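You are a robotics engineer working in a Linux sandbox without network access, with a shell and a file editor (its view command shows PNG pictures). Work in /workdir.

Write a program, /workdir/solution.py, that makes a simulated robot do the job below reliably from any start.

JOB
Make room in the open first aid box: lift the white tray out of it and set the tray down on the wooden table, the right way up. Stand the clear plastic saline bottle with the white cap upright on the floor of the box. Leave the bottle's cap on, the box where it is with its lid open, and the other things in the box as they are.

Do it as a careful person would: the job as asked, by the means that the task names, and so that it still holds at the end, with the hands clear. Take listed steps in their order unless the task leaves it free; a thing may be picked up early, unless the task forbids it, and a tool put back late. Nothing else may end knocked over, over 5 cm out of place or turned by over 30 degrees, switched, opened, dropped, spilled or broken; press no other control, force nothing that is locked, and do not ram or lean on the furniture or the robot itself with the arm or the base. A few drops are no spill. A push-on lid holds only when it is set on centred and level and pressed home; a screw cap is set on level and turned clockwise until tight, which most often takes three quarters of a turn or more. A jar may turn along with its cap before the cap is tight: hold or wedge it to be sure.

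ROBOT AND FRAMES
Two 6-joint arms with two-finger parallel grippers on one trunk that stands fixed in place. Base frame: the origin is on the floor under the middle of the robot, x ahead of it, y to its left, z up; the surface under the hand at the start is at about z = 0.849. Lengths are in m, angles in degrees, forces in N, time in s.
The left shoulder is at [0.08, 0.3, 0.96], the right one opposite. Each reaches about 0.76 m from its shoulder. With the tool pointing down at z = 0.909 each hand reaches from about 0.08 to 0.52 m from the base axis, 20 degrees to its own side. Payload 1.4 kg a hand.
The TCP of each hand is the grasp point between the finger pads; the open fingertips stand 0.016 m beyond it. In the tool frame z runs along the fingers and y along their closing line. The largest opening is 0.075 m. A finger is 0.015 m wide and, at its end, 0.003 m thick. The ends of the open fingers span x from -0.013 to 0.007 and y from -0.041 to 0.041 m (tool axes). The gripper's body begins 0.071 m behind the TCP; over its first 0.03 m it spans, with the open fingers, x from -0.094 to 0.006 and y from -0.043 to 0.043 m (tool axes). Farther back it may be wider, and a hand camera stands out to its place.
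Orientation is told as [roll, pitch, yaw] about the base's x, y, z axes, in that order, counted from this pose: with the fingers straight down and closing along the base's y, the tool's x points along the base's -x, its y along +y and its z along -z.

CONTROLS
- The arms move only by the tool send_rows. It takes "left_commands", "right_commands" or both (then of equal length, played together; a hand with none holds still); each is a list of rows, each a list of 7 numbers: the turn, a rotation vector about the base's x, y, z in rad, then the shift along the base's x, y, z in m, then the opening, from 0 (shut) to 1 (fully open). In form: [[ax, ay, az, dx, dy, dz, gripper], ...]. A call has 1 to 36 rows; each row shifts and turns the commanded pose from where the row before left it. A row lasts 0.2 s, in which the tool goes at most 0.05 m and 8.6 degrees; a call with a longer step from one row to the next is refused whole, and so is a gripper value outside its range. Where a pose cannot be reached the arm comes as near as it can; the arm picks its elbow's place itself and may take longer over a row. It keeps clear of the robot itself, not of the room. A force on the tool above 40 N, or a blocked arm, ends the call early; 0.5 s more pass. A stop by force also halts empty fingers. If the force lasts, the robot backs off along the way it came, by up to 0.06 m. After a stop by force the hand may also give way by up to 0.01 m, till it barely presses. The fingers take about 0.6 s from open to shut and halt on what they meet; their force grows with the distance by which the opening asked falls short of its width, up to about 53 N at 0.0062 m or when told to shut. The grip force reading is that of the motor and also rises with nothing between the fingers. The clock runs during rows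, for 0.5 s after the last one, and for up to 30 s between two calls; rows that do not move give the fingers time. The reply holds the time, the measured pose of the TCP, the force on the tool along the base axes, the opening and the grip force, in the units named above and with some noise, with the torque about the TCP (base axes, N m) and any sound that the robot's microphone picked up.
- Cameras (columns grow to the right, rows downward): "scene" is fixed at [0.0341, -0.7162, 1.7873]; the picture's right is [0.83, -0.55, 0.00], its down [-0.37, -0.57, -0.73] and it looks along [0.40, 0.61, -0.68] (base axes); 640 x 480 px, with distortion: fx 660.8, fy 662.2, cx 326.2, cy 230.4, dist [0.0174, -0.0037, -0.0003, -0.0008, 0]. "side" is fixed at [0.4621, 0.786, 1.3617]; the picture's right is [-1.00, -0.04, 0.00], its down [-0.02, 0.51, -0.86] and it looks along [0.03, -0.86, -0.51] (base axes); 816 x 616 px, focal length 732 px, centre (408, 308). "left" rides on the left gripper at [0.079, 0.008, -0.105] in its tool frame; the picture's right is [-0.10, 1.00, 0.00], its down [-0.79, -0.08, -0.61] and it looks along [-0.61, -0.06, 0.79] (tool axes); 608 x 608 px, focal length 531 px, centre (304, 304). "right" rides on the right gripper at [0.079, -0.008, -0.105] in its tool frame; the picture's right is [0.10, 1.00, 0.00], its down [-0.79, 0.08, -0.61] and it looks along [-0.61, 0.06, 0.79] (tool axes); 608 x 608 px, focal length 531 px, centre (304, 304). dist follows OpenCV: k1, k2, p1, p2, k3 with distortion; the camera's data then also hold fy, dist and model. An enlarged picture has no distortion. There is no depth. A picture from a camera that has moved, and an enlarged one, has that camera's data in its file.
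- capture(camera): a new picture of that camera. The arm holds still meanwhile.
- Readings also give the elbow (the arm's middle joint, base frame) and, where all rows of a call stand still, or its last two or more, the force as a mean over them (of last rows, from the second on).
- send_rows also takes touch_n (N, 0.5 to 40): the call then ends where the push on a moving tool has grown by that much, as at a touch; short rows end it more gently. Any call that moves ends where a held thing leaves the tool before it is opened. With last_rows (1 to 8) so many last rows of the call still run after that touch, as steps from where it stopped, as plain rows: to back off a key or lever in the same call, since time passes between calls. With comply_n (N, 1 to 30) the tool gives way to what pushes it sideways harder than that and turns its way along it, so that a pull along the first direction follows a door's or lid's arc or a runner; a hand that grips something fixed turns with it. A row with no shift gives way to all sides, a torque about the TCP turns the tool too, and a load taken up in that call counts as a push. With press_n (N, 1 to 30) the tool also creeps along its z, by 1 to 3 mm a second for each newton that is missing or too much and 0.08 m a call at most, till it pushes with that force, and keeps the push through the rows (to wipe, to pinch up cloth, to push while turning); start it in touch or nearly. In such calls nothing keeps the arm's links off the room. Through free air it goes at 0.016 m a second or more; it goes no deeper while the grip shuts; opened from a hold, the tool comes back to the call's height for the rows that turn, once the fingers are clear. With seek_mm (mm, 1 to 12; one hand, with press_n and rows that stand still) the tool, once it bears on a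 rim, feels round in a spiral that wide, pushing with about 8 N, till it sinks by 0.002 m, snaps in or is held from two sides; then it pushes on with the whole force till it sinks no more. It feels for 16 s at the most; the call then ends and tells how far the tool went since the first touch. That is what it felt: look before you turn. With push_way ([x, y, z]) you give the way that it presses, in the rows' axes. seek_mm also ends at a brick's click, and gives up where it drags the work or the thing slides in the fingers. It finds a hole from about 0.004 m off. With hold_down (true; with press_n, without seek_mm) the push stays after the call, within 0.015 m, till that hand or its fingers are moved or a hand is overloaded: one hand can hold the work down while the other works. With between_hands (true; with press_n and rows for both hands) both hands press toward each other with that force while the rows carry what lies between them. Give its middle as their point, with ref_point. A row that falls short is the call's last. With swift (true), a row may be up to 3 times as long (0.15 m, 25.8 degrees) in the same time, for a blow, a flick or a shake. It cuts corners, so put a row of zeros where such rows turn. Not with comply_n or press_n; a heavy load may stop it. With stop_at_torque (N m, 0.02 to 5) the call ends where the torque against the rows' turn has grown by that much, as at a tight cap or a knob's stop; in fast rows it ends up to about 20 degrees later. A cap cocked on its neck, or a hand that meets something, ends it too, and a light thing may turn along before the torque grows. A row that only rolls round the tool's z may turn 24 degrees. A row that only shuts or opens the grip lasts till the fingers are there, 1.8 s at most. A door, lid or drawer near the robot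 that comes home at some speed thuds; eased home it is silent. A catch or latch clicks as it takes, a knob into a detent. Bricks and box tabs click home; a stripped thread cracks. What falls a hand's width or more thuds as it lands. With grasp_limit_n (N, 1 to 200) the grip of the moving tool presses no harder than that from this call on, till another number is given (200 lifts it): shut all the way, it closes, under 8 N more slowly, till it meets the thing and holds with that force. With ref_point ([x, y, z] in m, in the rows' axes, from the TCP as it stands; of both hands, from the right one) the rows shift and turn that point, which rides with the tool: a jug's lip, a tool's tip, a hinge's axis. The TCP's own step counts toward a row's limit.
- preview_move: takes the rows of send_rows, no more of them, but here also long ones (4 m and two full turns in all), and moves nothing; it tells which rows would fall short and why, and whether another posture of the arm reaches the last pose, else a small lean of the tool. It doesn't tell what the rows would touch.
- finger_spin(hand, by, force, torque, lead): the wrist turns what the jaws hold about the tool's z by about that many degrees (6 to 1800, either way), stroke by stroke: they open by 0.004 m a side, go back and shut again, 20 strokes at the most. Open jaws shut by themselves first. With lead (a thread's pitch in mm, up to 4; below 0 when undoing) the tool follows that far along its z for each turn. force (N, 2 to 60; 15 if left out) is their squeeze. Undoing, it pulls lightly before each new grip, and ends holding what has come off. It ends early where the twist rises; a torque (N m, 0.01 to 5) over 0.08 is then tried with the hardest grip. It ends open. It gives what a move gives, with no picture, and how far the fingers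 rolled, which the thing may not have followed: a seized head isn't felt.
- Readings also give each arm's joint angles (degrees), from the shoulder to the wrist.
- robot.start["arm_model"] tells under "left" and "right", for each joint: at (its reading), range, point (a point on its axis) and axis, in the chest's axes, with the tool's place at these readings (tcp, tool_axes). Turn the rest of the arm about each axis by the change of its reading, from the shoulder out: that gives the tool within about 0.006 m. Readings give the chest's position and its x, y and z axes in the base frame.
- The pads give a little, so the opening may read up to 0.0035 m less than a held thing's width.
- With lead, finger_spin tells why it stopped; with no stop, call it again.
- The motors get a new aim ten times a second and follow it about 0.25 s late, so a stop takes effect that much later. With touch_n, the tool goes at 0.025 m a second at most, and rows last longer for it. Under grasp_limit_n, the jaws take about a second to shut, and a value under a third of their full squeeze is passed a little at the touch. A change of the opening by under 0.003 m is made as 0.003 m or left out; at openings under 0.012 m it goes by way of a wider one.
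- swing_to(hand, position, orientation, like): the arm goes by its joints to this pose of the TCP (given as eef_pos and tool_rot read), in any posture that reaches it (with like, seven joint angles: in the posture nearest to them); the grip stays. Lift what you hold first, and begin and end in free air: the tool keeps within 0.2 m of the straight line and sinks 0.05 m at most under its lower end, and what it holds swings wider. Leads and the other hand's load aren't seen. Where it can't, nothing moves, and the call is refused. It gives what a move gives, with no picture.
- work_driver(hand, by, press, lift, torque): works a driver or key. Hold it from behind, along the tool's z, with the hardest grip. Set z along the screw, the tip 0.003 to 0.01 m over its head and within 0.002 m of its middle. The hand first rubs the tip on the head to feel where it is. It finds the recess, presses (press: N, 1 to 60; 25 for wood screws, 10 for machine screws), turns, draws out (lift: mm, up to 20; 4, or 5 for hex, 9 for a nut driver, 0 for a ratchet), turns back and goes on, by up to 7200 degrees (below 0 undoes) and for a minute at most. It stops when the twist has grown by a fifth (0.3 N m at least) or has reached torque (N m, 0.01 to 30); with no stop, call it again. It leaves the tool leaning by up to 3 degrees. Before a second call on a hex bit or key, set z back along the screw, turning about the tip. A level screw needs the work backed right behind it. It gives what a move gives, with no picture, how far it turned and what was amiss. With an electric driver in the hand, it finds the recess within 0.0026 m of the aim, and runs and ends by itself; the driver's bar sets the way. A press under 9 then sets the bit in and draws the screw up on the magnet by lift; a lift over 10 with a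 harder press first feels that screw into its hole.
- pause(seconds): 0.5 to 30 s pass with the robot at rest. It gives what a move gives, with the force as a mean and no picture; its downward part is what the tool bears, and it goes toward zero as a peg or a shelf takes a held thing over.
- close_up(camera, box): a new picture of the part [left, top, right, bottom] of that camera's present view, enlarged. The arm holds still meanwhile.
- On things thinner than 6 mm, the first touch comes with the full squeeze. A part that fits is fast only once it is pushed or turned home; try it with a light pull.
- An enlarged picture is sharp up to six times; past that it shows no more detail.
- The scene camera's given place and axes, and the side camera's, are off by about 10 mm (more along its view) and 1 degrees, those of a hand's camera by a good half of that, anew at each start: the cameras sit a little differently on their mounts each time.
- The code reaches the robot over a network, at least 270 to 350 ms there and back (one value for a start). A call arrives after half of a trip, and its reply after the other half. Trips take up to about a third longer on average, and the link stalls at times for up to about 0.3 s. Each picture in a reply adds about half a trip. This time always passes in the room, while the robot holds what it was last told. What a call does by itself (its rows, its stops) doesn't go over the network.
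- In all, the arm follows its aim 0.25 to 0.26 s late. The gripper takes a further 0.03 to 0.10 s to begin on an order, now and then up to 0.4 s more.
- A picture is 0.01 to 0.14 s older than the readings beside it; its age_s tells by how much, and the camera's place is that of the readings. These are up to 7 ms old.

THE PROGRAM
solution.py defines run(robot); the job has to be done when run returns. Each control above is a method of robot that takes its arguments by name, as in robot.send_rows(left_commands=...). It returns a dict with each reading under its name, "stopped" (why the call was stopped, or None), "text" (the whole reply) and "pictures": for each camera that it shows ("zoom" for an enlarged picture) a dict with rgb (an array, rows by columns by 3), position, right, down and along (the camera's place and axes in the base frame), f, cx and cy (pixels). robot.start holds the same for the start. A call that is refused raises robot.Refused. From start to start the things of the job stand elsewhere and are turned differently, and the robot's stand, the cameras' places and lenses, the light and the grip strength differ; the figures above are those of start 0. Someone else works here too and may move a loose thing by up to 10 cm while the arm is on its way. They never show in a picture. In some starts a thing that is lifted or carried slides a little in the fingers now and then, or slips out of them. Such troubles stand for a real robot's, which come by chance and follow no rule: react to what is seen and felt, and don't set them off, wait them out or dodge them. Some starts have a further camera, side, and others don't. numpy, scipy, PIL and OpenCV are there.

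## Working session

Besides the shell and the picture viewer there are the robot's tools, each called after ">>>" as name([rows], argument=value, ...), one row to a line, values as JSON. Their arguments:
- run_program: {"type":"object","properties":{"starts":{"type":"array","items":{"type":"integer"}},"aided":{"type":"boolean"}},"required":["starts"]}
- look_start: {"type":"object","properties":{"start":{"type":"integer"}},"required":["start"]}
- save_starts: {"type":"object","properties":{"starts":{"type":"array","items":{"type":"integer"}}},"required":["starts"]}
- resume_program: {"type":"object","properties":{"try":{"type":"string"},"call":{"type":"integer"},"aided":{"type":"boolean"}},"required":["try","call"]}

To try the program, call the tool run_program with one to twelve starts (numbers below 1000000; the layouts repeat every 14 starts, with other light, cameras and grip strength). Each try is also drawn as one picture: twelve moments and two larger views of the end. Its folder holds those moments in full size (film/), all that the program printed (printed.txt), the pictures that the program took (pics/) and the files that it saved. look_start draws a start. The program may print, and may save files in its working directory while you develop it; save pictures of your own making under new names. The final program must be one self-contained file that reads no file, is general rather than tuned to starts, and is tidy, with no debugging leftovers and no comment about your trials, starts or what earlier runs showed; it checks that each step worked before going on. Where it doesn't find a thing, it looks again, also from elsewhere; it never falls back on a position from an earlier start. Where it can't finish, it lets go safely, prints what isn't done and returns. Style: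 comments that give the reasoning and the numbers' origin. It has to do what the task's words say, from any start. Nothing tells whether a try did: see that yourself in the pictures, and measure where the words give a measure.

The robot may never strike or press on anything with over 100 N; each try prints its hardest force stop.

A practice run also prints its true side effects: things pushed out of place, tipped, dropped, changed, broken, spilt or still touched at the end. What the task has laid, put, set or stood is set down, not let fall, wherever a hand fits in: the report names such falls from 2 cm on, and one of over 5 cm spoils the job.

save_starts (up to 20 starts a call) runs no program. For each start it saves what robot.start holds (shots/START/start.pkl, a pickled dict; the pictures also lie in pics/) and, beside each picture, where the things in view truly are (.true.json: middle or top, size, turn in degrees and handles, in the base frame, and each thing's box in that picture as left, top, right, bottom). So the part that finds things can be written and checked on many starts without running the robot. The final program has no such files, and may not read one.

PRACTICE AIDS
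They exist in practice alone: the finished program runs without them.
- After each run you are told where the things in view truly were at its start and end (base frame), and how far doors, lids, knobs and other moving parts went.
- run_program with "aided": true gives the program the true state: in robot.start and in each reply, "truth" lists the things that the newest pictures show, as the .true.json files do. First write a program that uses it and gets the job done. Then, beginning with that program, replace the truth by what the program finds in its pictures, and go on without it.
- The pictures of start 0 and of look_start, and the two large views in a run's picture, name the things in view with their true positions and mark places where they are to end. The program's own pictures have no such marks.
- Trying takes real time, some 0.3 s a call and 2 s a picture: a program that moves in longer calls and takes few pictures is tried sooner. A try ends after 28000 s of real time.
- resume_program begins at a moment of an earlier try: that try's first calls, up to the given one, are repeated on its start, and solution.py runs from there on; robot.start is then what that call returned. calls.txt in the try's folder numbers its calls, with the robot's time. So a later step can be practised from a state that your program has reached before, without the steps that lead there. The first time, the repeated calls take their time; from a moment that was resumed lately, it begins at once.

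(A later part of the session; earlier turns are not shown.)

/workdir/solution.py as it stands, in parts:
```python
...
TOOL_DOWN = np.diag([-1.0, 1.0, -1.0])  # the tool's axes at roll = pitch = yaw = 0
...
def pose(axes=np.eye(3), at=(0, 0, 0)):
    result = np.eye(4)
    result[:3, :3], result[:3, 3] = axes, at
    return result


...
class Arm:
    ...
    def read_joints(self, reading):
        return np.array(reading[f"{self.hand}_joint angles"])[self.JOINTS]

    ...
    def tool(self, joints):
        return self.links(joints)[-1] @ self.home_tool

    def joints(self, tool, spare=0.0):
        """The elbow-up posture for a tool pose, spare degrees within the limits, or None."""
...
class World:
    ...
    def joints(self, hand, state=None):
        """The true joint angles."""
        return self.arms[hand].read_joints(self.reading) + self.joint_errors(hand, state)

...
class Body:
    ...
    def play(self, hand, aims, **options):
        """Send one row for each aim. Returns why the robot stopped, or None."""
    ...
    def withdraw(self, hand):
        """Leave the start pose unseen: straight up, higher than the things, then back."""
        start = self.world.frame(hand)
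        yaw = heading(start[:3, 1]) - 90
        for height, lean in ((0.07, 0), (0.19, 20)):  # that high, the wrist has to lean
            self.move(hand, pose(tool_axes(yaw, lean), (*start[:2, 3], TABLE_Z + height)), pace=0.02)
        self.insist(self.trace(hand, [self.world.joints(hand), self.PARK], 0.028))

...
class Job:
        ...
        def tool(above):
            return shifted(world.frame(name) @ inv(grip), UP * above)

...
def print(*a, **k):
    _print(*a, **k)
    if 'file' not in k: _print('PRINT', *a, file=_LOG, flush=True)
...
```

```bash
cd /workdir; cat $(ls -d runs/* | tail -1)/log.txt | cut -c1-170 | awk '/^\[3[3-9]\]/{p=1} p' | grep -v route
```

```text
[33] send_rows straight left n=3 t=71.1 F=[-0.2, 0.8, 0.1] gap=0.0285 gf=0.0 
     miss [ 0.2  0.2 -0.1 -0.6  0.1 -1.6] q [  3.  11. 103.  22.  95.   4.] lead [ 0.2  0.2  0.1  0.  -0.3 -0.2] at [512.1 283.2 968. ]
[34] send_rows straight left n=3 t=72.6 F=[-0.2, 0.0, -1.7] gap=0.0285 gf=0.1 
     miss [-0.2  0.1 -0.3 -0.3 -1.1 -1.4] q [  3.  11. 103.  22.  94.   4.] lead [ 0.2 -0.1 -0.3  0.2  0.   0.2] at [512.5 281.9 968.2]
[35] send_rows straight left n=3 t=74.0 F=[-0.4, 1.7, -1.4] gap=0.0285 gf=0.1 
     miss [ 0.1  0.2  0.1 -0.6  0.3 -1.6] q [  3.  11. 103.  22.  95.   5.] lead [ 0.1 -0.4 -0.7  0.5  0.1  0.2] at [512.2 283.3 968. ]
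[36] send_rows straight left n=3 t=75.5 F=[-0.4, 0.3, -1.7] gap=0.0285 gf=0.1 
     miss [-0.1  0.1  0.2 -0.1  0.4 -0.5] q [  3.  11. 103.  23.  95.   5.] lead [ 0.1 -0.5 -0.7  0.4 -0.2 -0.1] at [512.7 283.4 969.1]
[37] send_rows fingers<pick<step<run left n=4 t=78.1 F=[1.6, 0.3, 0.0] gap=0.0019 gf=22.5 
[38] send_rows straight left n=15 t=82.0 F=[-1.2, 0.3, -3.0] gap=0.0019 gf=23.1 
     miss [-0.   0.7 -0.1 -1.4  0.7 -3.4] q [ 4. 11. 89. 37. 95.  5.] lead [ 0.3 -0.4 -0.7  0.2  0.4  0.3] at [ 512.9  277.  1028.7]
[39] capture look<check_load left
   sight#18 left box@table True q=0.48 rel [-0.  -0.   0.1  0.4  0.6  0.4] now [556.9 246.6 853.7] yaw 3.1 tilt 0.4 0.4s
   sight#19 left tray@left True q=0.43 rel [-0.2 -0.5  0.5  3.1  0.2 -0.8] now [ 554.5  305.5 1001.4] yaw 3.4 tilt 0.5 0.1s
[40] close_up look<check_load scene
   sight#20 scene tray@left True q=0.42 rel [-0.   0.1 -0.1 -0.7  2.2  0.5] now [ 553.7  307.4 1001.9] yaw 3.4 tilt 0.7 0.4s
[41] close_up look<check_load side
   sight#21 side tray@left True q=0.32 rel [-0.4  0.1 -0.4 -0.4 -0.6  0.3] now [ 553.5  306.6 1002. ] yaw 3.0 tilt 0.8 0.7s
[42] send_rows travel left n=36 t=93.5 F=[-8.2, 8.7, -3.2] gap=0.0019 gf=23.0 
[43] send_rows travel left n=2 t=94.7 F=[-2.6, 3.0, -0.2] gap=0.0019 gf=23.0 
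     miss [ 0.1  0.5 -0.1 -2.4  0.   0.5] q [ 45.  44.  60.  33.  80. -11.] lead [ 0.2  0.6 -0.7 -1.  -0.1 -0.5] at [ 457.2 -131.5  939.8]
[44] capture look<check_load left
   sight#22 left box@table None q=-1.00 rel [ 0.  0. -0.  0.  0.  0.] now [557.2 246.6 853.5] yaw 3.1 tilt 0.4 0.0s
   sight#23 left tray@left True q=0.46 rel [ 0.  -0.1  0.   0.3 -0.2 -0.3] now [ 502.3 -155.3  913.1] yaw -60.0 tilt 0.4 0.4s
[45] close_up look<check_load scene
   sight#24 scene tray@left True q=0.48 rel [ 2.1 -0.2 -0.7 -3.6 -2.  -3. ] now [ 499.3 -154.4  910.1] yaw -60.6 tilt 1.7 0.4s
[46] close_up look<check_load side
   sight#25 side tray@left True q=0.45 rel [-1.6  1.5 -0.1 -2.8  2.6 -4.1] now [ 500.1 -150.8  906.2] yaw -60.8 tilt 1.5 0.6s
[47] send_rows straight left n=4 t=99.4 F=[-0.2, 2.6, -0.3] gap=0.0019 gf=22.7 
     miss [-0.1 -0.5 -0.1  1.9 -1.1 -0.7] q [ 45.  45.  59.  32.  80. -10.] lead [ 0.1  0.4 -0.6 -0.5  0.1  0.4] at [ 462.2 -136.9  942.3]
[48] send_rows straight left n=3 t=100.8 F=[2.4, -2.3, 0.3] gap=0.0019 gf=22.4 
     miss [ 0.1  0.4  0.  -1.   0.2 -2.8] q [ 45.  45.  60.  32.  80. -10.] lead [ 0.1 -0.4 -0.4  0.4 -0.1  0.3] at [ 459.3 -135.6  940.2]
[49] send_rows straight left n=3 t=102.3 F=[-6.2, 6.4, -2.7] gap=0.0019 gf=23.0 
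     miss [ 0.6  0.6  0.1 -1.5  1.6 -3. ] q [ 45.  45.  59.  33.  80. -10.] lead [ 0.1 -0.7 -0.3 -0.6  0.  -0.1] at [ 458.8 -134.2  940. ]
[50] send_rows straight left n=3 t=103.8 F=[3.5, -3.9, 0.2] gap=0.0019 gf=23.2 
     miss [ 0.2  0.5 -0.  -0.6  1.  -1.2] q [ 45.  45.  59.  33.  80. -10.] lead [ 0.2 -0.9  0.4 -1.1  0.1 -0.2] at [ 459.6 -134.8  941.8]
[51] send_rows straight left n=10 t=106.7 F=[1.0, 0.4, 1.5] gap=0.0019 gf=22.3 
     miss [-0.1 -0.2  0.  -0.9  0.  -1.5] q [ 45.  46.  69.  21.  80. -10.] lead [ 0.1  0.7 -0.3 -0.3  0.1 -0.3] at [ 459.4 -135.8  893.5]
[52] capture look<check_load left
   sight#26 left box@table None q=-1.00 rel [-0.  0. -0.  0.  0.  0.] now [557.3 245.5 852.9] yaw 3.1 tilt 0.4 0.0s
   sight#27 left tray@left True q=0.46 rel [-0.4 -0.9  0.4  4.7 -2.3  3.8] now [ 503.5 -158.3  863.6] yaw -59.7 tilt 0.5 0.5s
[53] close_up look<check_load scene
   sight#28 scene tray@left True q=0.47 rel [ 1.  -0.2  0.  -1.1 -0.3  1.3] now [ 503.7 -158.7  863. ] yaw -59.6 tilt 1.0 0.4s
[54] close_up look<check_load side
   sight#29 side tray@left True q=0.50 rel [-0.2  0.2 -0.  -1.1 -0.3 -0.9] now [ 503.1 -158.2  862.2] yaw -59.6 tilt 0.7 0.5s
[55] send_rows straight left n=3 t=111.1 F=[-5.4, 5.2, -2.0] gap=0.0019 gf=22.9 
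     miss [ 0.7  0.6  0.  -3.   2.6 -5.5] q [ 45.  46.  69.  23.  79. -11.] lead [-0.3  0.7 -1.4  0.4 -0.4 -0.3] at [ 457.7 -128.3  884.4]
[56] send_rows straight left n=3 t=112.6 F=[-0.6, -1.0, -0.9] gap=0.0019 gf=22.8 
     miss [ 0.   0.2 -0.   1.4  0.   0.1] q [ 45.  47.  68.  23.  79. -11.] lead [-0.1  0.3 -0.6 -0.4 -0.2 -0.3] at [ 462.  -130.8  890. ]
[57] send_rows straight left n=4 t=114.2 F=[1.8, -3.1, 0.1] gap=0.0019 gf=22.3 
     miss [ 0.1  0.4 -0.1 -1.4  1.1 -3.8] q [ 45.  47.  70.  21.  79. -11.] lead [ 0.2  0.  -0.  -0.2  0.5 -0.2] at [ 459.3 -129.8  880.1]
[58] send_rows straight left n=3 t=115.7 F=[-0.8, 1.7, -0.4] gap=0.0019 gf=22.9 
     miss [ 0.5  0.5 -0.1 -2.2  1.3 -1.7] q [ 45.  47.  69.  23.  79. -11.] lead [ 0.2 -0.2 -0.4 -0.4  0.5 -0.2] at [ 458.5 -129.5  882.2]
[59] send_rows straight left n=3 t=117.2 F=[0.0, 0.6, -0.8] gap=0.0019 gf=22.8 
     miss [ 0.4  0.1  0.2 -0.3  1.  -0.9] q [ 45.  47.  69.  22.  80. -11.] lead [ 0.1 -0.5  0.  -0.9  0.1 -0.2] at [ 460.4 -129.8  883. ]
[60] send_rows straight left n=16 t=118.5 F=[2.3, -1.5, 1.5] gap=0.0019 gf=22.8 STOP stopped in row 2 (left hand): the force on the tool changed by as much as was asked; 
     miss [ 0.3  0.   0.2 -0.2  0.9 12.5] q [ 45.  47.  69.  22.  80. -11.] lead [0. 0. 0. 0. 0. 0.] at [ 460.5 -130.   882.4]
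PRINT touch stopped in row 2 (left hand): the force on the tool changed by as much as was asked; the commanded pose now lies on the row's line, as far along as the tool g
[61] capture look<check_load left
   sight#30 left box@table None q=-1.00 rel [-0. -0.  0.  0.  0. -0.] now [556.9 243.1 850.7] yaw 3.0 tilt 0.5 0.0s
   sight#31 left tray@left True q=0.47 rel [-0.  -0.1  0.2  0.3 -0.1  0.1] now [ 504.7 -154.   855.2] yaw -59.7 tilt 0.3 0.5s
[62] close_up look<check_load scene
   sight#32 scene tray@left True q=0.50 rel [ 0.4 -0.1 -0.1 -0.   0.   0.1] now [ 504.9 -154.4  854.9] yaw -59.8 tilt 0.6 0.4s
[63] close_up look<check_load side
   sight#33 side tray@left True q=0.48 rel [-0.2  0.1  0.  -0.6 -0.2 -0.7] now [ 504.5 -154.1  854.3] yaw -59.8 tilt 0.5 0.6s
[64] send_rows fingers<put_down<step<run left n=4 t=123.5 F=[1.4, -0.4, 0.1] gap=0.0198 gf=0.1 
[65] send_rows straight left n=10 t=126.4 F=[-0.4, 1.3, -3.1] gap=0.0198 gf=0.0 
     miss [-0.2  0.  -0.   0.6  0.1 -2.8] q [ 45.  45.  61.  32.  80. -11.] lead [ 0.1 -0.5 -1.6  1.8  0.1  0.1] at [ 460.3 -129.5  934.6]
[66] capture look<put_down left
   sight#34 left box@table None q=-1.00 rel [ 0. -0.  0. -0.  0.  0.] now [556.8 242.4 850.4] yaw 2.9 tilt 0.6 0.0s
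   sight#35 left tray@table True q=0.40 rel [-0.1  0.3 -0.  -0.7  1.   3. ] now [ 505.2 -153.7  852.6] yaw -59.9 tilt 0.1 0.5s
[67] send_rows travel left n=23 t=132.9 F=[0.0, -2.1, 2.1] gap=0.0198 gf=0.1 
     miss [-0.3 -0.3  0.2 -4.  -1.4 -1. ] q [  1. -51. 121.  55.  91.   1.] lead [-0.9  0.5 -0.2  1.4 -0.6 -0.1] at [ 255.2  298.7 1095.1]
[68] close_up look<locate scene
   sight#36 scene box@table True q=0.61 rel [ 0.   0.   0.  -0.2 -0.1  0. ] now [557.9 241.8 851.2] yaw 2.9 tilt 0.4 0.4s
[69] close_up look<locate side
   sight#37 side box@table True q=0.55 rel [-0.1 -0.  -0.  -0.   0.2 -0. ] now [557.9 241.9 851.1] yaw 2.9 tilt 0.4 0.6s
[70] close_up look<locate scene
   sight#38 scene tray@table True q=0.54 rel [ 0.1 -0.1  0.1  1.1 -0.4 -0.3] now [ 505.4 -154.4  850.7] yaw -59.8 tilt 0.0 0.4s
[71] close_up look<locate side
   sight#39 side tray@table True q=0.57 rel [ 0.1  0.1  0.1  0.  -0.2 -0.4] now [ 505.4 -154.6  851. ] yaw -59.6 tilt 0.1 0.6s
[72] close_up look<locate scene
   sight#40 scene bottle@table True q=0.59 rel [-0.1  0.   0.1 -0.2 -0.3  0.1] now [553.1 -25.6 850.4] yaw -1.9 tilt 0.3 0.4s
[73] close_up look<locate side
   sight#41 side bottle@table True q=0.54 rel [ 0.  -0.  -0.4  0.1  0.1 -0.1] now [553.2 -25.5 850.3] yaw -2.3 tilt 0.3 0.6s
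[74] send_rows travel left n=29 t=146.0 F=[-2.4, 0.8, 0.5] gap=0.0198 gf=0.0 
     miss [-0.9  1.1 -0.4 -3.3 -0.6  1.7] q [  13.   28.   60.   80.  112. -104.] lead [ 0.4  0.4  0.7 -0.5  1.4  0.2] at [ 513.8  301.5 1056.7]
[75] capture view<survey_floor left
   sight#42 left box@table True q=0.48 rel [-0.7  0.3 -0.6 -1.  -1.3 -0.1] now [558.2 242.6 850.3] yaw 2.9 tilt 0.5 0.5s
[76] send_rows travel left n=7 t=149.5 F=[-3.7, 2.5, -3.1] gap=0.0198 gf=0.0 
     miss [ 0.2  0.  -0.4  1.9  0.4  4.4] q [  29.   38.   44.   85.  113. -103.] lead [ 0.5 -0.6  2.1 -1.2  1.2  0.7] at [ 524.2  163.4 1060.2]
[77] capture view<survey_floor left
   sight#43 left box@table True q=0.48 rel [-0.1  0.   0.1  0.1 -1.5 -0.9] now [557.7 242.5 851.3] yaw 3.0 tilt 0.5 0.5s
PLAN bottle places=40 ('left', 50, 'box', array([-6., 74.,  3.]), 0, 0.145) 0.1s errors [ 0.1 -0.3  0.6  2.5  0.2  0.9] [0. 0. 0. 0. 0. 0.]
[78] send_rows fingers<pick<step<run left n=4 t=153.1 F=[-1.7, 1.1, -1.4] gap=0.0749 gf=0.3 
[79] send_rows travel left n=30 t=160.0 F=[-3.9, 2.8, -1.3] gap=0.0749 gf=0.1 
     miss [ -0.    0.2  -0.5  -3.7  -3.2 -10.4] q [34. 39. 52. 39. 90.  0.] lead [ 0.1  1.7 -2.4  1.7 -0.4  0.5] at [ 549.8  -27.8 1031.7]
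[80] capture look<pick left
   sight#44 left box@table None q=-1.00 rel [ 0.  0. -0.  0.  0.  0.] now [557.7 242.5 851.3] yaw 3.0 tilt 0.5 0.0s
   sight#45 left bottle@table True q=0.48 rel [-0.2 -0.1 -0.7  0.3 -3.2  0. ] now [553.2 -25.5 852.4] yaw -2.7 tilt 0.3 0.4s
[81] send_rows straight left n=5 t=162.8 F=[5.0, -3.2, 1.4] gap=0.0749 gf=0.0 
     miss [  0.2   0.4  -0.1   0.5  -1.6 -12.1] q [33. 39. 59. 32. 89. -0.] lead [-0.3  0.  -1.2  1.3 -0.3 -0.2] at [ 553.9  -26.5 1000.7]
[82] send_rows straight left n=4 t=164.4 F=[1.9, -3.0, -0.9] gap=0.0749 gf=0.2 
     miss [-0.  -0.3 -0.1  1.  -0.3  1. ] q [33. 39. 57. 34. 89. -0.] lead [-0.3 -0.5 -1.   1.4 -0.2 -0. ] at [ 554.5  -25.1 1013.8]
[83] capture look<pick left
   sight#46 left box@table None q=-1.00 rel [-0. -0.  0.  0.  0. -0.] now [557.6 242.5 852. ] yaw 3.0 tilt 0.5 0.0s
   sight#47 left bottle@table True q=0.47 rel [-0.  -0.2 -0.3  1.5  1.   1.5] now [553.3 -25.4 852.3] yaw -3.2 tilt 0.3 0.4s
[84] send_rows straight left n=3 t=166.9 F=[4.6, -3.7, 1.3] gap=0.0749 gf=0.1 
     miss [ 0.  -0.2  0.3 -0.6  0.4  1.7] q [33. 38. 58. 34. 89. -0.] lead [-0.3 -0.1 -1.1  1.6 -0.6 -0.3] at [ 553.   -24.4 1014.3]
[85] send_rows straight left n=6 t=168.9 F=[6.0, -4.1, 1.0] gap=0.0749 gf=0.1 
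     miss [-0.2 -0.2  0.   1.5  1.2 -5.8] q [33. 38. 67. 25. 89. -1.] lead [-0.1 -0.3 -1.2  1.4 -0.5 -0.3] at [555.  -23.6 976.9]
[86] send_rows straight left n=3 t=170.4 F=[-0.7, 2.0, -1.4] gap=0.0749 gf=0.1 
     miss [ 0.  -0.2 -0.4 -0.6 -0.9 -1. ] q [33. 38. 66. 26. 89. -1.] lead [ 0.1  0.1 -1.7  1.9  0.   0.2] at [552.9 -25.7 981.6]
[87] send_rows straight left n=3 t=171.9 F=[0.5, -0.8, 0.0] gap=0.0749 gf=0.0 
     miss [-0.  -0.2 -0.   0.2  0.3  0.3] q [33. 38. 65. 26. 89. -1.] lead [-0.   0.4 -1.9  2.2  0.2  0.3] at [553.7 -24.5 982.9]
[88] capture look<pick left
   sight#48 left box@table None q=-1.00 rel [-0. -0.  0. -0. -0.  0.] now [557.6 242.5 851.8] yaw 3.0 tilt 0.5 0.0s
   sight#49 left bottle@table True q=0.56 rel [ 0.   0.1 -0.6 -0.8 -0.5 -0.6] now [553.3 -25.5 852.4] yaw -3.7 tilt 0.3 0.4s
[89] send_rows straight left n=3 t=174.3 F=[-0.8, 0.8, -1.1] gap=0.0749 gf=0.1 
     miss [ 0.3 -0.2 -0.   0.   0.9  0.8] q [33. 38. 65. 27. 89. -1.] lead [-0.1  0.6 -2.   2.1 -0.5  0.1] at [553.5 -23.9 983.5]
[90] send_rows fingers<pick<step<run left n=4 t=178.5 F=[0.2, 0.0, 0.9] gap=0.0274 gf=19.2 
[91] send_rows straight left n=15 t=182.3 F=[-6.5, 4.4, -5.9] gap=0.0274 gf=19.4 
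     miss [  1.1   1.9  -0.   -5.5   4.2 -10.6] q [33. 41. 48. 44. 88. -1.] lead [ 0.   1.1 -3.3  1.2 -0.2  0.2] at [ 548.9  -20.9 1036.6]
[92] capture look<check_load left
   sight#50 left box@table None q=-1.00 rel [ 0. -0.  0. -0. -0.  0.] now [557.6 242.5 851.9] yaw 3.0 tilt 0.5 0.0s
   sight#51 left bottle@left True q=0.57 rel [ 0.1 -0.1  0.7 -0.4  0.2  0.3] now [543.1 -18.4 902.1] yaw -3.0 tilt 2.1 0.4s
[93] close_up look<check_load scene
   sight#52 scene bottle@left True q=0.52 rel [-0.3 -0.  -0.1 -0.2 -1.2  0.2] now [542.9 -19.6 902.2] yaw -3.1 tilt 1.9 0.4s
[94] close_up look<check_load side
   sight#53 side bottle@left True q=0.53 rel [ 0.1 -0.1 -0.3  0.6  0.7 -0.4] now [543.6 -19.  901.7] yaw -3.4 tilt 1.9 0.6s
[95] send_rows travel left n=33 t=193.1 F=[-1.5, 0.5, -3.8] gap=0.0274 gf=19.7 
     miss [  0.4   2.    0.   -3.2  -0.2 -13.5] q [-2. 20. 59. 53. 90. -0.] lead [-0.4  0.7 -1.9 -0.2 -0.2  0.4] at [ 547.   316.8 1120.8]
[96] capture look<check_load left
   sight#54 left box@table None q=-1.00 rel [ 0.  0. -0.  0.  0. -0.] now [557.6 242.5 851.8] yaw 3.0 tilt 0.5 0.0s
   sight#55 left bottle@left True q=0.56 rel [-0.1 -0.  -0.1  0.  -0.1  0.1] now [540.2 316.7 986.3] yaw 33.5 tilt 2.4 0.4s
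[97] close_up look<check_load scene
   sight#56 scene bottle@left True q=0.56 rel [-0.1  0.  -0.1 -0.  -0.6  0.7] now [540.6 316.2 986.6] yaw 33.3 tilt 2.4 0.4s
[98] close_up look<check_load side
   sight#57 side bottle@left True q=0.41 rel [-0.  -0.   0.1 -1.2 -0.6  0.9] now [540.  315.1 987.6] yaw 33.5 tilt 2.3 0.6s
[99] send_rows straight left n=4 t=197.8 F=[-6.0, 0.0, -6.8] gap=0.0274 gf=19.0 
     miss [-0.   0.2  0.1  0.8  0.8 -2.3] q [-2. 20. 57. 53. 90. -0.] lead [-0.3  0.6 -2.2 -0.  -0.2  0.3] at [ 551.   318.  1131.5]
[100] send_rows straight left n=12 t=201.1 F=[5.4, -0.1, 0.2] gap=0.0274 gf=19.4 
     miss [ -0.    2.2  -0.   -3.7  -0.5 -15.4] q [-2. 15. 80. 37. 90. -0.] lead [-0.1 -0.9 -1.1 -0.6 -0.2  0.3] at [ 546.6  316.6 1058.5]
[101] send_rows straight left n=5 t=202.9 F=[4.8, -0.6, -1.9] gap=0.0274 gf=19.1 
     miss [-0.   0.9  0.  -2.3  0.1 -6.6] q [-2. 15. 79. 37. 90. -0.] lead [-0.2 -0.8 -2.1 -0.4 -0.2  0.3] at [ 547.9  317.2 1067.3]
[102] send_rows straight left n=4 t=204.6 F=[0.9, 0.4, -3.4] gap=0.0274 gf=19.2 
     miss [ 0.1 -0.   0.  -0.  -0.4 -0.3] q [-2. 15. 78. 37. 90. -0.] lead [-0.2 -0.7 -2.3 -0.1 -0.3  0.2] at [ 550.2  316.8 1073.6]
[103] capture look<check_load left
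   sight#58 left box@table True q=0.41 rel [ 0.1 -0.1 -0.   1.   0.3  0.2] now [557.8 242.5 851.4] yaw 3.0 tilt 0.5 0.4s
   sight#59 left bottle@left True q=0.49 rel [-0.1 -0.1  0.3  0.6 -0.4  0.1] now [547.8 315.6 938.8] yaw 33.8 tilt 0.5 0.1s
[104] close_up look<check_load scene
   sight#60 scene bottle@left True q=0.51 rel [-0.   0.1  0.1 -0.3  0.5  0.5] now [547.6 315.8 939. ] yaw 33.8 tilt 0.5 0.4s
[105] close_up look<check_load side
   sight#61 side bottle@left True q=0.45 rel [ 0.1  0.2  0.1 -0.2  0.4 -0.3] now [547.3 315.9 938.9] yaw 33.9 tilt 0.7 0.7s
[106] send_rows straight left n=3 t=209.2 F=[-0.2, 0.2, -3.8] gap=0.0274 gf=19.7 
     miss [ 0.1 -0.1 -0.   0.3  0.5  1.4] q [-2. 15. 78. 37. 90. -1.] lead [-0.2 -0.8 -1.7 -0.6 -0.4 -0.1] at [ 550.5  317.4 1075. ]
[107] send_rows straight left n=10 t=212.1 F=[5.0, 0.7, -0.6] gap=0.0274 gf=19.4 
     miss [  0.1   1.6  -0.1  -5.6  -0.5 -11.7] q [-2. 14. 92. 26. 90. -1.] lead [-0.2 -0.7 -1.2 -0.5 -0.4  0.3] at [ 544.7  316.4 1016.9]
[108] send_rows straight left n=5 t=214.0 F=[-0.4, -0.1, -3.4] gap=0.0274 gf=19.9 
     miss [ 0.   0.7 -0.2 -2.5 -0.1 -4.1] q [-2. 14. 90. 27. 89. -1.] lead [-0.2 -0.5 -1.8 -0.4 -0.3  0.4] at [ 547.8  316.8 1024.6]
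[109] send_rows straight left n=3 t=215.4 F=[-1.3, 0.5, -3.8] gap=0.0274 gf=19.6 
     miss [-0.   0.5  0.2 -1.8 -0.3 -3.1] q [-2. 14. 90. 27. 90. -0.] lead [-0.2 -0.4 -2.3 -0.5 -0.2  0.3] at [ 548.5  316.6 1025.6]
[110] send_rows straight left n=3 t=216.8 F=[2.2, 0.0, -0.7] gap=0.0274 gf=19.4 
     miss [ 0.2 -0.8 -0.   2.4  0.7  5.3] q [-2. 14. 89. 26. 90. -1.] lead [-0.2 -0.3 -1.7 -0.3 -0.3  0.2] at [ 552.7  317.5 1033.9]
[111] send_rows straight left n=3 t=218.3 F=[2.9, -0.6, 0.6] gap=0.0274 gf=19.3 
     miss [ 0.1  0.9  0.  -3.1 -0.2 -7.3] q [-2. 14. 91. 26. 90. -1.] lead [-0.2 -0.1 -1.6  0.2 -0.5  0.3] at [ 547.1  316.7 1021.4]
[112] capture look<check_load left
   sight#62 left box@table True q=0.43 rel [ 0.1  0.1 -0.2 -0.7  1.5 -0.4] now [557.7 242.6 851.7] yaw 3.0 tilt 0.5 0.5s
   sight#63 left bottle@left True q=0.46 rel [-0.1  0.  -0.2 -0.1 -0.1 -0. ] now [543.2 314.8 887.4] yaw 33.4 tilt 1.3 0.1s
[113] close_up look<check_load scene
   sight#64 scene bottle@left True q=0.53 rel [ 0.2 -0.2  0.   0.9  1.1  0.5] now [543.4 316.  887.8] yaw 33.4 tilt 1.2 0.4s
[114] close_up look<check_load side
   sight#65 side bottle@left True q=0.51 rel [-0.   0.1  0.1 -0.2  0.5 -0.2] now [543.2 316.2 887.4] yaw 33.5 tilt 1.2 0.6s
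[115] send_rows straight left n=3 t=223.1 F=[-3.9, 0.0, -4.0] gap=0.0274 gf=19.4 
     miss [ 0.1  0.6 -0.  -2.9 -0.2 -4.2] q [-2. 14. 91. 27. 90. -0.] lead [-0.2  0.4 -2.4  0.4 -0.6  0.3] at [ 547.4  317.3 1024.3]
[116] send_rows straight left n=3 t=224.7 F=[3.3, -0.2, 0.3] gap=0.0274 gf=20.0 
     miss [-0.1 -0.1 -0.   0.3  0.2  2.3] q [-2. 14. 89. 27. 90. -0.] lead [-0.2  0.4 -1.9 -0.  -0.5  0.3] at [ 550.6  317.6 1030.8]
[117] send_rows straight left n=8 t=227.1 F=[-0.8, 0.1, 0.0] gap=0.0274 gf=18.8 
     miss [ -0.1   1.6  -0.   -6.7  -0.6 -11.4] q [-2. 14. 97. 20. 90. -0.] lead [-0.1  0.6 -1.2 -0.5 -0.3  0.2] at [543.6 316.8 989. ]
[118] send_rows straight left n=5 t=229.0 F=[-5.1, -0.4, -3.0] gap=0.0274 gf=19.4 
     miss [-0.   0.6 -0.  -1.1 -0.4 -6.2] q [-2. 14. 96. 20. 90. -0.] lead [-0.2  0.2 -1.8 -0.1 -0.3  0.2] at [549.2 317.  994.2]
[119] send_rows straight left n=4 t=230.6 F=[-1.6, -0.6, -4.6] gap=0.0274 gf=19.2 
     miss [ 0.1  0.5  0.1 -1.   0.8 -3.6] q [-2. 14. 96. 20. 90. -0.] lead [-0.2 -0.6 -2.   0.4 -0.4  0.2] at [549.3 318.2 996.8]
[120] send_rows straight left n=3 t=232.1 F=[0.7, 0.0, -2.7] gap=0.0274 gf=19.7 
     miss [-0.1  0.4 -0.1 -0.5 -0.7 -2. ] q [-2. 14. 96. 21. 90. -0.] lead [-0.1 -0.9 -1.9 -0.1 -0.3  0.1] at [549.8 316.7 998.4]
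[121] send_rows straight left n=3 t=233.6 F=[0.6, -0.3, -4.2] gap=0.0274 gf=19.3 
     miss [-0.1  0.1 -0.   0.1  0.2 -0.7] q [-2. 14. 96. 20. 90. -0.] lead [-0.1 -1.  -1.7 -0.5 -0.  -0. ] at [550.4 317.7 999.7]
[122] capture look<check_load left
   sight#66 left box@table True q=0.44 rel [ 0.2 -0.1  0.4  1.3  1.8  0.6] now [558.  242.9 851.2] yaw 3.0 tilt 0.5 0.5s
   sight#67 left bottle@left True q=0.42 rel [-0.   0.   0.2 -0.1  0.  -0. ] now [547.3 314.8 864.3] yaw 33.3 tilt 0.9 0.1s
[123] close_up look<check_load scene
   sight#68 scene bottle@left True q=0.50 rel [-0.  -0.  -0.   0.1 -0.1 -0. ] now [547.3 314.8 864.4] yaw 33.3 tilt 0.9 0.4s
[124] close_up look<check_load side
   sight#69 side bottle@left True q=0.44 rel [-0.   0.1 -0.  -0.1  0.1 -0.1] now [547.2 314.7 864.4] yaw 33.3 tilt 0.9 0.5s
[125] send_rows straight left n=3 t=238.1 F=[1.5, -0.5, -3.5] gap=0.0274 gf=19.3 
     miss [ 0.2 -0.3  0.2  1.2  0.3  0.5] q [-2. 14. 96. 20. 90. -0.] lead [-0.1 -1.  -1.7 -0.2 -0.1 -0.2] at [ 551.7  317.7 1001. ]
[126] send_rows straight left n=4 t=239.7 F=[4.7, 0.8, -0.3] gap=0.0274 gf=19.8 
     miss [ 0.2  0.9 -0.  -4.5  0.6 -6.6] q [-2. 14. 98. 19. 90. -1.] lead [-0.2 -0.6 -0.7 -0.3 -0.4  0. ] at [546.  317.9 987.8]
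[127] send_rows straight left n=4 t=241.4 F=[-2.6, -0.1, -3.3] gap=0.0274 gf=19.9 
     miss [ 0.2  0.9 -0.  -4.1 -0.3 -7.2] q [-2. 14. 98. 19. 90. -1.] lead [-0.2 -0.2 -1.9  0.2 -0.5  0.3] at [546.4 317.  987.3]
[128] send_rows straight left n=4 t=243.0 F=[-3.2, 0.0, -2.8] gap=0.0274 gf=19.4 
     miss [-0.   0.2 -0.2 -1.1 -0.2 -0.5] q [-2. 14. 97. 19. 89. -1.] lead [-0.2  0.1 -2.   0.3 -0.4  0.4] at [549.4 317.1 993.9]
[129] send_rows straight left n=16 t=244.9 F=[-1.5, 0.5, -1.9] gap=0.0274 gf=19.6 STOP stopped in row 5 (left hand): the force on the tool changed by as much as was asked
     miss [ 0.1  2.  -0.3 -7.4 -0.9  6.5] q [-2. 14. 98. 20. 89. -1.] lead [0. 0. 0. 0. 0. 0.] at [543.2 316.5 987. ]
PRINT touch stopped in row 5 (left hand): the force on the tool changed by as much as was asked; the commanded pose now lies on the row's line, as far along as the tool g
[130] capture look<check_load left
   sight#70 left box@table True q=0.48 rel [ 0.   0.2 -0.  -0.8 -0.8 -1. ] now [558.2 242.7 851. ] yaw 3.0 tilt 0.5 0.4s
   sight#71 left bottle@left True q=0.55 rel [-0.  -0.  -0.  -0.1  0.   0. ] now [537.1 316.4 853.4] yaw 33.3 tilt 2.3 0.1s
[131] close_up look<check_load scene
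   sight#72 scene bottle@left True q=0.50 rel [-0.  -0.  -0.   0.2 -0.   0.1] now [537.3 316.5 853.5] yaw 33.3 tilt 2.3 0.4s
[132] close_up look<check_load side
   sight#73 side bottle@left True q=0.47 rel [ 0.   0.   0.  -0.1 -0.   0.1] now [537.2 316.4 853.6] yaw 33.3 tilt 2.3 0.5s
[133] send_rows fingers<put_down<step<run left n=4 t=249.8 F=[-1.5, -0.5, -2.1] gap=0.0523 gf=0.0 
[134] send_rows straight left n=10 t=252.7 F=[-3.8, -0.6, -2.2] gap=0.0523 gf=0.0 
     miss [ 0.1 -2.   0.   6.6  0.4  8.2] q [-2. 14. 83. 32. 90. -1.] lead [ 0.1  0.   0.2  1.7 -0.  -0. ] at [ 551.1  318.4 1056.6]
[135] capture look<put_down left
   sight#74 left box@table True q=0.44 rel [ 0.1  0.1  0.2 -0.1  1.3 -0.4] now [558.1 242.7 851. ] yaw 3.0 tilt 0.6 0.4s
   sight#75 left bottle@box True q=0.44 rel [ 0.   0.  -0.1 -2.5  0.3 -0.5] now [536.  316.1 853.8] yaw 33.2 tilt 0.5 0.1s
[136] send_rows travel left n=14 t=257.5 F=[0.1, -3.0, 4.1] gap=0.0523 gf=0.0 
     miss [ 0.1 -0.5  0.4  2.   1.9  1.7] q [ -1. -50. 120.  54.  90.  -0.] lead [ 0.8 -0.5  0.6  2.2  0.6  0.3] at [ 261.2  302.  1097.8]
[137] close_up look<locate scene
   sight#76 scene box@table True q=0.61 rel [ 0.   0.   0.  -0.1 -0.1  0. ] now [558.1 242.6 850.9] yaw 3.0 tilt 0.6 0.4s
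[138] close_up look<locate side
   sight#77 side box@table True q=0.55 rel [-0. -0. -0.  0. -0. -0.] now [558.1 242.5 850.9] yaw 3.0 tilt 0.6 0.7s
[139] close_up look<locate scene
   sight#78 scene tray@table True q=0.54 rel [ 0.1 -0.1 -0.   0.1  0.2 -0.1] now [ 505.9 -154.7  851.9] yaw -59.6 tilt 0.1 0.5s
[140] close_up look<locate side
   sight#79 side tray@table True q=0.49 rel [-0.   0.   0.1 -0.  -0.1 -0. ] now [ 506.  -154.7  852.2] yaw -59.6 tilt 0.1 0.6s
[141] close_up look<locate scene
   sight#80 scene bottle@box True q=0.52 rel [-0.  -0.  -0.   0.3 -0.5 -0.1] now [536.5 315.7 853.5] yaw 33.2 tilt 0.5 0.4s
[142] close_up look<locate side
   sight#81 side bottle@box True q=0.52 rel [-0.  -0.  -0.1  0.3  0.2 -0.1] now [536.6 316.1 853.4] yaw 33.1 tilt 0.5 0.5s
PRINT calls 143 real 291s cpu 45s
```

View /workdir/runs/006_start0/film.png

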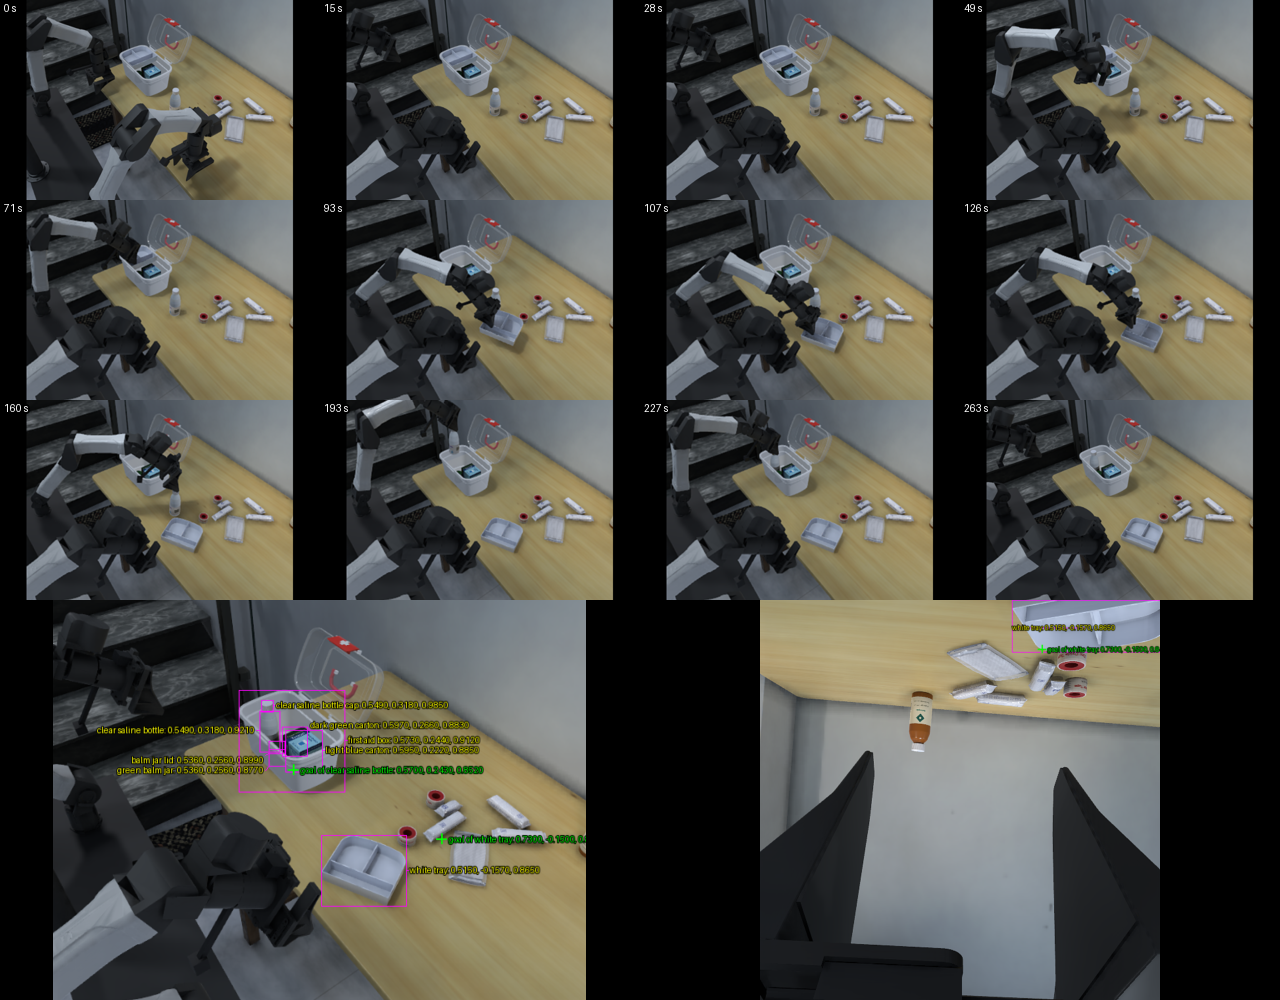

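```bash
cd /workdir/dev; cat src/*.py > ../solution.py; cat >> ../solution.py <<'E'

import pickle
def run(robot):
    job=Job(robot); b=job.body; w=job.world; h='left'; a=w.arms[h]; L=[]
    b.withdraw(h)
    q0=np.array([20,5,72,58,90,0.])
    def go(q,n,still=1):
        t=np.linspace(0,1,n+1)[1:]; t=t*t*(3-2*t); p=b.aim[h]
        b.play(h,[p+(q-p)*k for k in t]+[q]*still); L.append((q.copy(),a.read_joints(w.reading),a.joints(pose(Rotation.from_euler('xyz',w.reading[h+'_tool_rot'],degrees=True).as_matrix()@TOOL_DOWN,w.reading[h+'_eef_pos'])),w.reading[h+'_wrist_force']))
    go(q0,25); go(q0,3); go(q0,10)
    d=np.array([1,1,-1,1,1,1.])
    for k in [*range(1,11),*range(9,-11,-1),*range(-9,1)]: go(q0+d*.2*k,2)
    for k,n in ((3,6),(6,6),(9,12),(6,6),(3,3),(0,12),(1,3),(2,3),(1,3),(0,3)): go(q0+d*k,n)
    pickle.dump(L,open('fr.pkl','wb'))
    if robot.start['left_eef_pos'][0]<.35:
        r=robot.preview_move(left_commands=[[0,0,0,0,0,0,1]]); print(r, a.tool(b.aim[h])[:3,3])
        r=robot.preview_move(left_commands=[[0,0,0,1,0,0,1]]); print(r)
E
```

```text
(no output)
```

>>> run_program(starts=[0,1,5], aided=true)

```text
start 0: the program ran to its end; ended at 100 s after 58 calls; force stops 0; side effects: none; picture: runs/007_start0/film.png
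truly, at the start (base frame, m): white tray middle [0.567, 0.308, 0.957], turned -87.0 degrees; wooden table top [0.73, -0.15, 0.849], turned -87.0 degrees; clear saline bottle middle [0.564, -0.026, 0.918], turned -137.0 degrees; first aid box top [0.57, 0.243, 0.852], turned -87.0 degrees; green balm jar middle [0.536, 0.256, 0.877], turned -67.0 degrees; balm jar lid middle [0.536, 0.256, 0.899], turned -67.0 degrees; first aid box middle [0.573, 0.243, 0.912], turned -87.0 degrees; dark green carton middle [0.597, 0.266, 0.883], turned -86.0 degrees; white tape cover middle [0.644, -0.135, 0.863], turned -67.0 degrees; tape spool middle [0.644, -0.135, 0.863], turned -67.0 degrees; light blue carton middle [0.595, 0.222, 0.885], turned -86.0 degrees; gauze packet middle [0.727, -0.249, 0.854]; clear saline bottle cap middle [0.564, -0.026, 0.982], turned -137.0 degrees; bandage roll middle [0.739, -0.156, 0.862]; short bandage roll middle [0.783, -0.121, 0.862]; white tape cover middle [0.776, -0.08, 0.863], turned -137.0 degrees
truly, at the end (base frame, m): white tray middle [0.567, 0.308, 0.957], turned -87.0 degrees; wooden table top [0.73, -0.15, 0.849], turned -87.0 degrees; clear saline bottle middle [0.564, -0.026, 0.918], turned -137.0 degrees; first aid box top [0.57, 0.243, 0.852], turned -87.0 degrees; balm jar lid middle [0.536, 0.256, 0.899], turned -67.0 degrees; clear saline bottle cap middle [0.564, -0.026, 0.982], turned -137.0 degrees; first aid box middle [0.573, 0.243, 0.912], turned -87.0 degrees; green balm jar middle [0.536, 0.256, 0.877], turned -67.0 degrees; light blue carton middle [0.595, 0.222, 0.885], turned -86.0 degrees; white tape cover middle [0.644, -0.135, 0.863], turned -67.0 degrees; tape spool middle [0.644, -0.135, 0.863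], turned -67.0 degrees; red latch middle [0.731, 0.251, 1.131], turned to -20.0 degrees (shut 0.0, open 80.0); dark green carton middle [0.597, 0.266, 0.883], turned -86.0 degrees; first aid box lid middle [0.725, 0.251, 1.042], turned to 115.0 degrees (shut 0.0, open 115.0); red carrying handle middle [0.726, 0.251, 1.014], turned to 0.0 degrees (shut 0.0, open 90.0); gauze packet middle [0.727, -0.249, 0.854]
truly, parts that move: red carrying handle turns from 0 (shut) to 90 (open) degrees: 0 at the start, 0 to 0 on the way, 0 at the end; first aid box lid turns from 0 (shut) to 115 (open) degrees: 115 at the start, 115 to 115 on the way, 115 at the end; red latch turns from 0 (shut) to 80 (open) degrees: -20 at the start, -20 to -20 on the way, -20 at the end
: 'white tray', 'centre': [0.567, 0.308, 0.957], 'size': [0.127, 0.148, 0.031], 'yaw': -87.0, 'tilt': 0, 'foot_top_z': [0.941, 0.972]}, {'name': 'wooden table', 'top': [0.73, -0.15, 0.849], 'size': [1.2, 0.71], 'yaw': -87.0}, {'name': 'clear saline bottle', 'centre': [0.564, -0.026, 0.918], 'size': [0.049, 0.049, 0.138], 'yaw': -137.0, 'tilt': 0, 'foot_top_z': [0.849, 0.987]}, {'name': 'first aid box', 'top': [0.57, 0.243, 0.852], 'size': [0.222, 0.116], 'yaw': -87.0}, {'name': 'balm jar lid', 'centre': [0.536, 0.256, 0.899], 'size': [0.036, 0.036, 0.013], 'yaw': -67.0, 'tilt': 0, 'foot_top_z': [0.893, 0.906]}, {'name': 'clear saline bottle cap', 'centre': [0.564, -0.026, 0.982], 'size': [0.028, 0.028, 0.017], 'yaw': -137.0, 'tilt': 0, 'foot_top_z': [0.974, 0.991]}, {'name': 'first aid box', 'centre': [0.573, 0.243, 0.912], 'size': [0.275, 0.182, 0.126], 'yaw': -87.0, 'tilt': 0, 'foot_top_z': [0.849, 0.975]}, {'name': 'green balm jar', 'centre': [0.536, 0.256, 0.877], 'size': [0.043, 0.043, 0.05], 'yaw': -67.0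, 'tilt': 0, 'foot_top_z': [0.852, 0.902]}, {'name': 'light blue carton', 'centre': [0.595, 0.222, 0.885], 'size': [0.062, 0.07, 0.066], 'yaw': -86.0, 'tilt': 0, 'foot_top_z': [0.852, 0.918]}, {'name': 'white tape cover', 'centre': [0.644, -0.135, 0.863], 'size': [0.042, 0.042, 0.027], 'yaw': -67.0, 'tilt': 0, 'foot_top_z': [0.85, 0.876]}, {'name': 'tape spool', 'centre': [0.644, -0.135, 0.863], 'size': [0.037, 0.037, 0.027], 'yaw': -67.0, 'tilt': 0, 'foot_top_z': [0.849, 0.876]}, {'name': 'red latch', 'centre': [0.731, 0.251, 1.131], 'handles': [[0.712, 0.25, 1.135]], 'moves': 'turns', 'axis': [-0.05, 1.0, 0.0], 'pivot': [0.745, 0.252, 1.126], 'now': -20.0, 'shut_open': [0.0, 80.0]}, {'name': 'dark green carton', 'centre': [0.597, 0.266, 0.883], 'size': [0.022, 0.066, 0.062], 'yaw': -86.0, 'tilt': 0, 'foot_top_z': [0.852, 0.914]}, {'name': 'first aid box lid', 'centre': [0.725, 0.251, 1.042], 'handles': [[0.742, 0.166, 1.126]], 'moves': 'turns', 'axis': [-0.05, 1.0, 0.0], 'pivot': [0.659, 0.248, 0.973], 'now': 115.0, 'shut_open': [0.0, 115.0]}, {'name': 'red carrying handle', 'centre': [0.726, 0.251, 1.014], 'handles': [[0.72, 0.25, 1.0]], 'moves': 'turns', 'axis': [0.05, -1.0, 0.0], 'pivot': [0.736, 0.251, 1.036], 'now': 0.0, 'shut_open': [0.0, 90.0]}, {'name': 'gauze packet', 'centre': [0.727, -0.249, 0.854], 'corners': [[0.8, -0.229, 0.855], [0.754, -0.178, 0.855], [0.652, -0.268, 0.855], [0.699, -0.321, 0.855]], 'top_z': 0.862}], 'pictures': {}}

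start 1: the program ran to its end; ended at 96 s after 56 calls; force stops 0; side effects: none; picture: runs/007_start1/film.png
truly, at the start (base frame, m): white tray middle [0.546, 0.069, 0.952], turned -93.0 degrees; wooden table top [0.674, -0.227, 0.844], turned -93.0 degrees; clear saline bottle middle [0.353, -0.207, 0.913], turned -159.0 degrees; clear saline bottle cap middle [0.353, -0.207, 0.977], turned -159.0 degrees; white tape cover middle [0.59, -0.204, 0.858], turned -73.0 degrees; tape spool middle [0.59, -0.204, 0.858], turned -73.0 degrees; gauze packet middle [0.662, -0.325, 0.849]; bandage roll middle [0.683, -0.233, 0.857]; green balm jar middle [0.51, 0.02, 0.872], turned -73.0 degrees; dark green carton middle [0.572, 0.024, 0.878], turned -92.0 degrees; light blue carton middle [0.567, -0.02, 0.88], turned -92.0 degrees; first aid box middle [0.547, 0.004, 0.907], turned -93.0 degrees; short bandage roll middle [0.73, -0.202, 0.857]; white tape cover middle [0.727, -0.161, 0.858], turned -143.0 degrees; tape spool middle [0.727, -0.161, 0.858], turned -143.0 degrees; bandage roll middle [0.792, -0.357, 0.857]
truly, at the end (base frame, m): white tray middle [0.546, 0.069, 0.952], turned -93.0 degrees; wooden table top [0.674, -0.227, 0.844], turned -93.0 degrees; clear saline bottle middle [0.353, -0.207, 0.913], turned -159.0 degrees; clear saline bottle cap middle [0.353, -0.207, 0.977], turned -159.0 degrees; white tape cover middle [0.59, -0.204, 0.858], turned -73.0 degrees; tape spool middle [0.59, -0.204, 0.858], turned -73.0 degrees; gauze packet middle [0.662, -0.325, 0.849]; bandage roll middle [0.683, -0.233, 0.857]; first aid box middle [0.547, 0.004, 0.907], turned -93.0 degrees; red latch middle [0.705, -0.003,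 1.126], turned to -20.0 degrees (shut 0.0, open 80.0); green balm jar middle [0.51, 0.02, 0.872], turned -73.0 degrees; dark green carton middle [0.572, 0.024, 0.878], turned -92.0 degrees; first aid box lid middle [0.699, -0.003, 1.037], turned to 115.0 degrees (shut 0.0, open 115.0); light blue carton middle [0.567, -0.02, 0.88], turned -92.0 degrees; red carrying handle middle [0.7, -0.003, 1.009], turned to 0.0 degrees (shut 0.0, open 90.0); short bandage roll middle [0.73, -0.202, 0.857]
truly, parts that move: red latch turns from 0 (shut) to 80 (open) degrees: -20 at the start, -20 to -20 on the way, -20 at the end; first aid box lid turns from 0 (shut) to 115 (open) degrees: 115 at the start, 115 to 115 on the way, 115 at the end; red carrying handle turns from 0 (shut) to 90 (open) degrees: 0 at the start, 0 to 0 on the way, 0 at the end

start 5: the program ran to its end; ended at 101 s after 56 calls; force stops 0; side effects: none; picture: runs/007_start5/film.png
truly, at the start (base frame, m): white tray middle [0.466, 0.105, 0.96], turned -93.0 degrees; wooden table top [0.712, -0.233, 0.853], turned -93.0 degrees; clear saline bottle middle [0.424, -0.17, 0.922], turned 157.0 degrees; clear saline bottle cap middle [0.424, -0.17, 0.986], turned 157.0 degrees; green balm jar middle [0.429, 0.057, 0.881], turned -73.0 degrees; balm jar lid middle [0.429, 0.057, 0.903], turned -73.0 degrees; white tape cover middle [0.628, -0.209, 0.867], turned -73.0 degrees; tape spool middle [0.628, -0.209, 0.866], turned -73.0 degrees; dark green carton middle [0.491, 0.06, 0.887], turned -92.0 degrees; first aid box middle [0.465, 0.04, 0.916], turned -93.0 degrees; light blue carton middle [0.485, 0.017, 0.889], turned -92.0 degrees; gauze packet middle [0.698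, -0.33, 0.858]; bandage roll middle [0.721, -0.239, 0.865]; red carrying handle middle [0.618, 0.032, 1.018], turned to 0.0 degrees (shut 0.0, open 90.0); first aid box lid middle [0.617, 0.032, 1.045], turned to 115.0 degrees (shut 0.0, open 115.0); short bandage roll middle [0.768, -0.209, 0.866]
truly, at the end (base frame, m): white tray middle [0.466, 0.105, 0.96], turned -93.0 degrees; wooden table top [0.712, -0.233, 0.853], turned -93.0 degrees; clear saline bottle middle [0.424, -0.17, 0.922], turned 157.0 degrees; clear saline bottle cap middle [0.424, -0.17, 0.986], turned 157.0 degrees; red latch middle [0.623, 0.031, 1.135], turned to -20.0 degrees (shut 0.0, open 80.0); first aid box lid middle [0.617, 0.032, 1.045], turned to 115.0 degrees (shut 0.0, open 115.0); red carrying handle middle [0.618, 0.032, 1.018], turned to 0.0 degrees (shut 0.0, open 90.0); balm jar lid middle [0.429, 0.057, 0.903], turned -73.0 degrees; first aid box middle [0.465, 0.04, 0.916], turned -93.0 degrees; white tape cover middle [0.628, -0.209, 0.867], turned -73.0 degrees; tape spool middle [0.628, -0.209, 0.866], turned -73.0 degrees; dark green carton middle [0.491, 0.06, 0.887], turned -92.0 degrees; green balm jar middle [0.429, 0.057, 0.881], turned -73.0 degrees; light blue carton middle [0.485, 0.017, 0.889], turned -92.0 degrees; gauze packet middle [0.698, -0.33, 0.858]; bandage roll middle [0.721, -0.239, 0.865]
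truly, parts that move: red carrying handle turns from 0 (shut) to 90 (open) degrees: 0 at the start, 0 to 0 on the way, 0 at the end; first aid box lid turns from 0 (shut) to 115 (open) degrees: 115 at the start, 115 to 115 on the way, 115 at the end; red latch turns from 0 (shut) to 80 (open) degrees: -20 at the start, -20 to -20 on the way, -20 at the end
```

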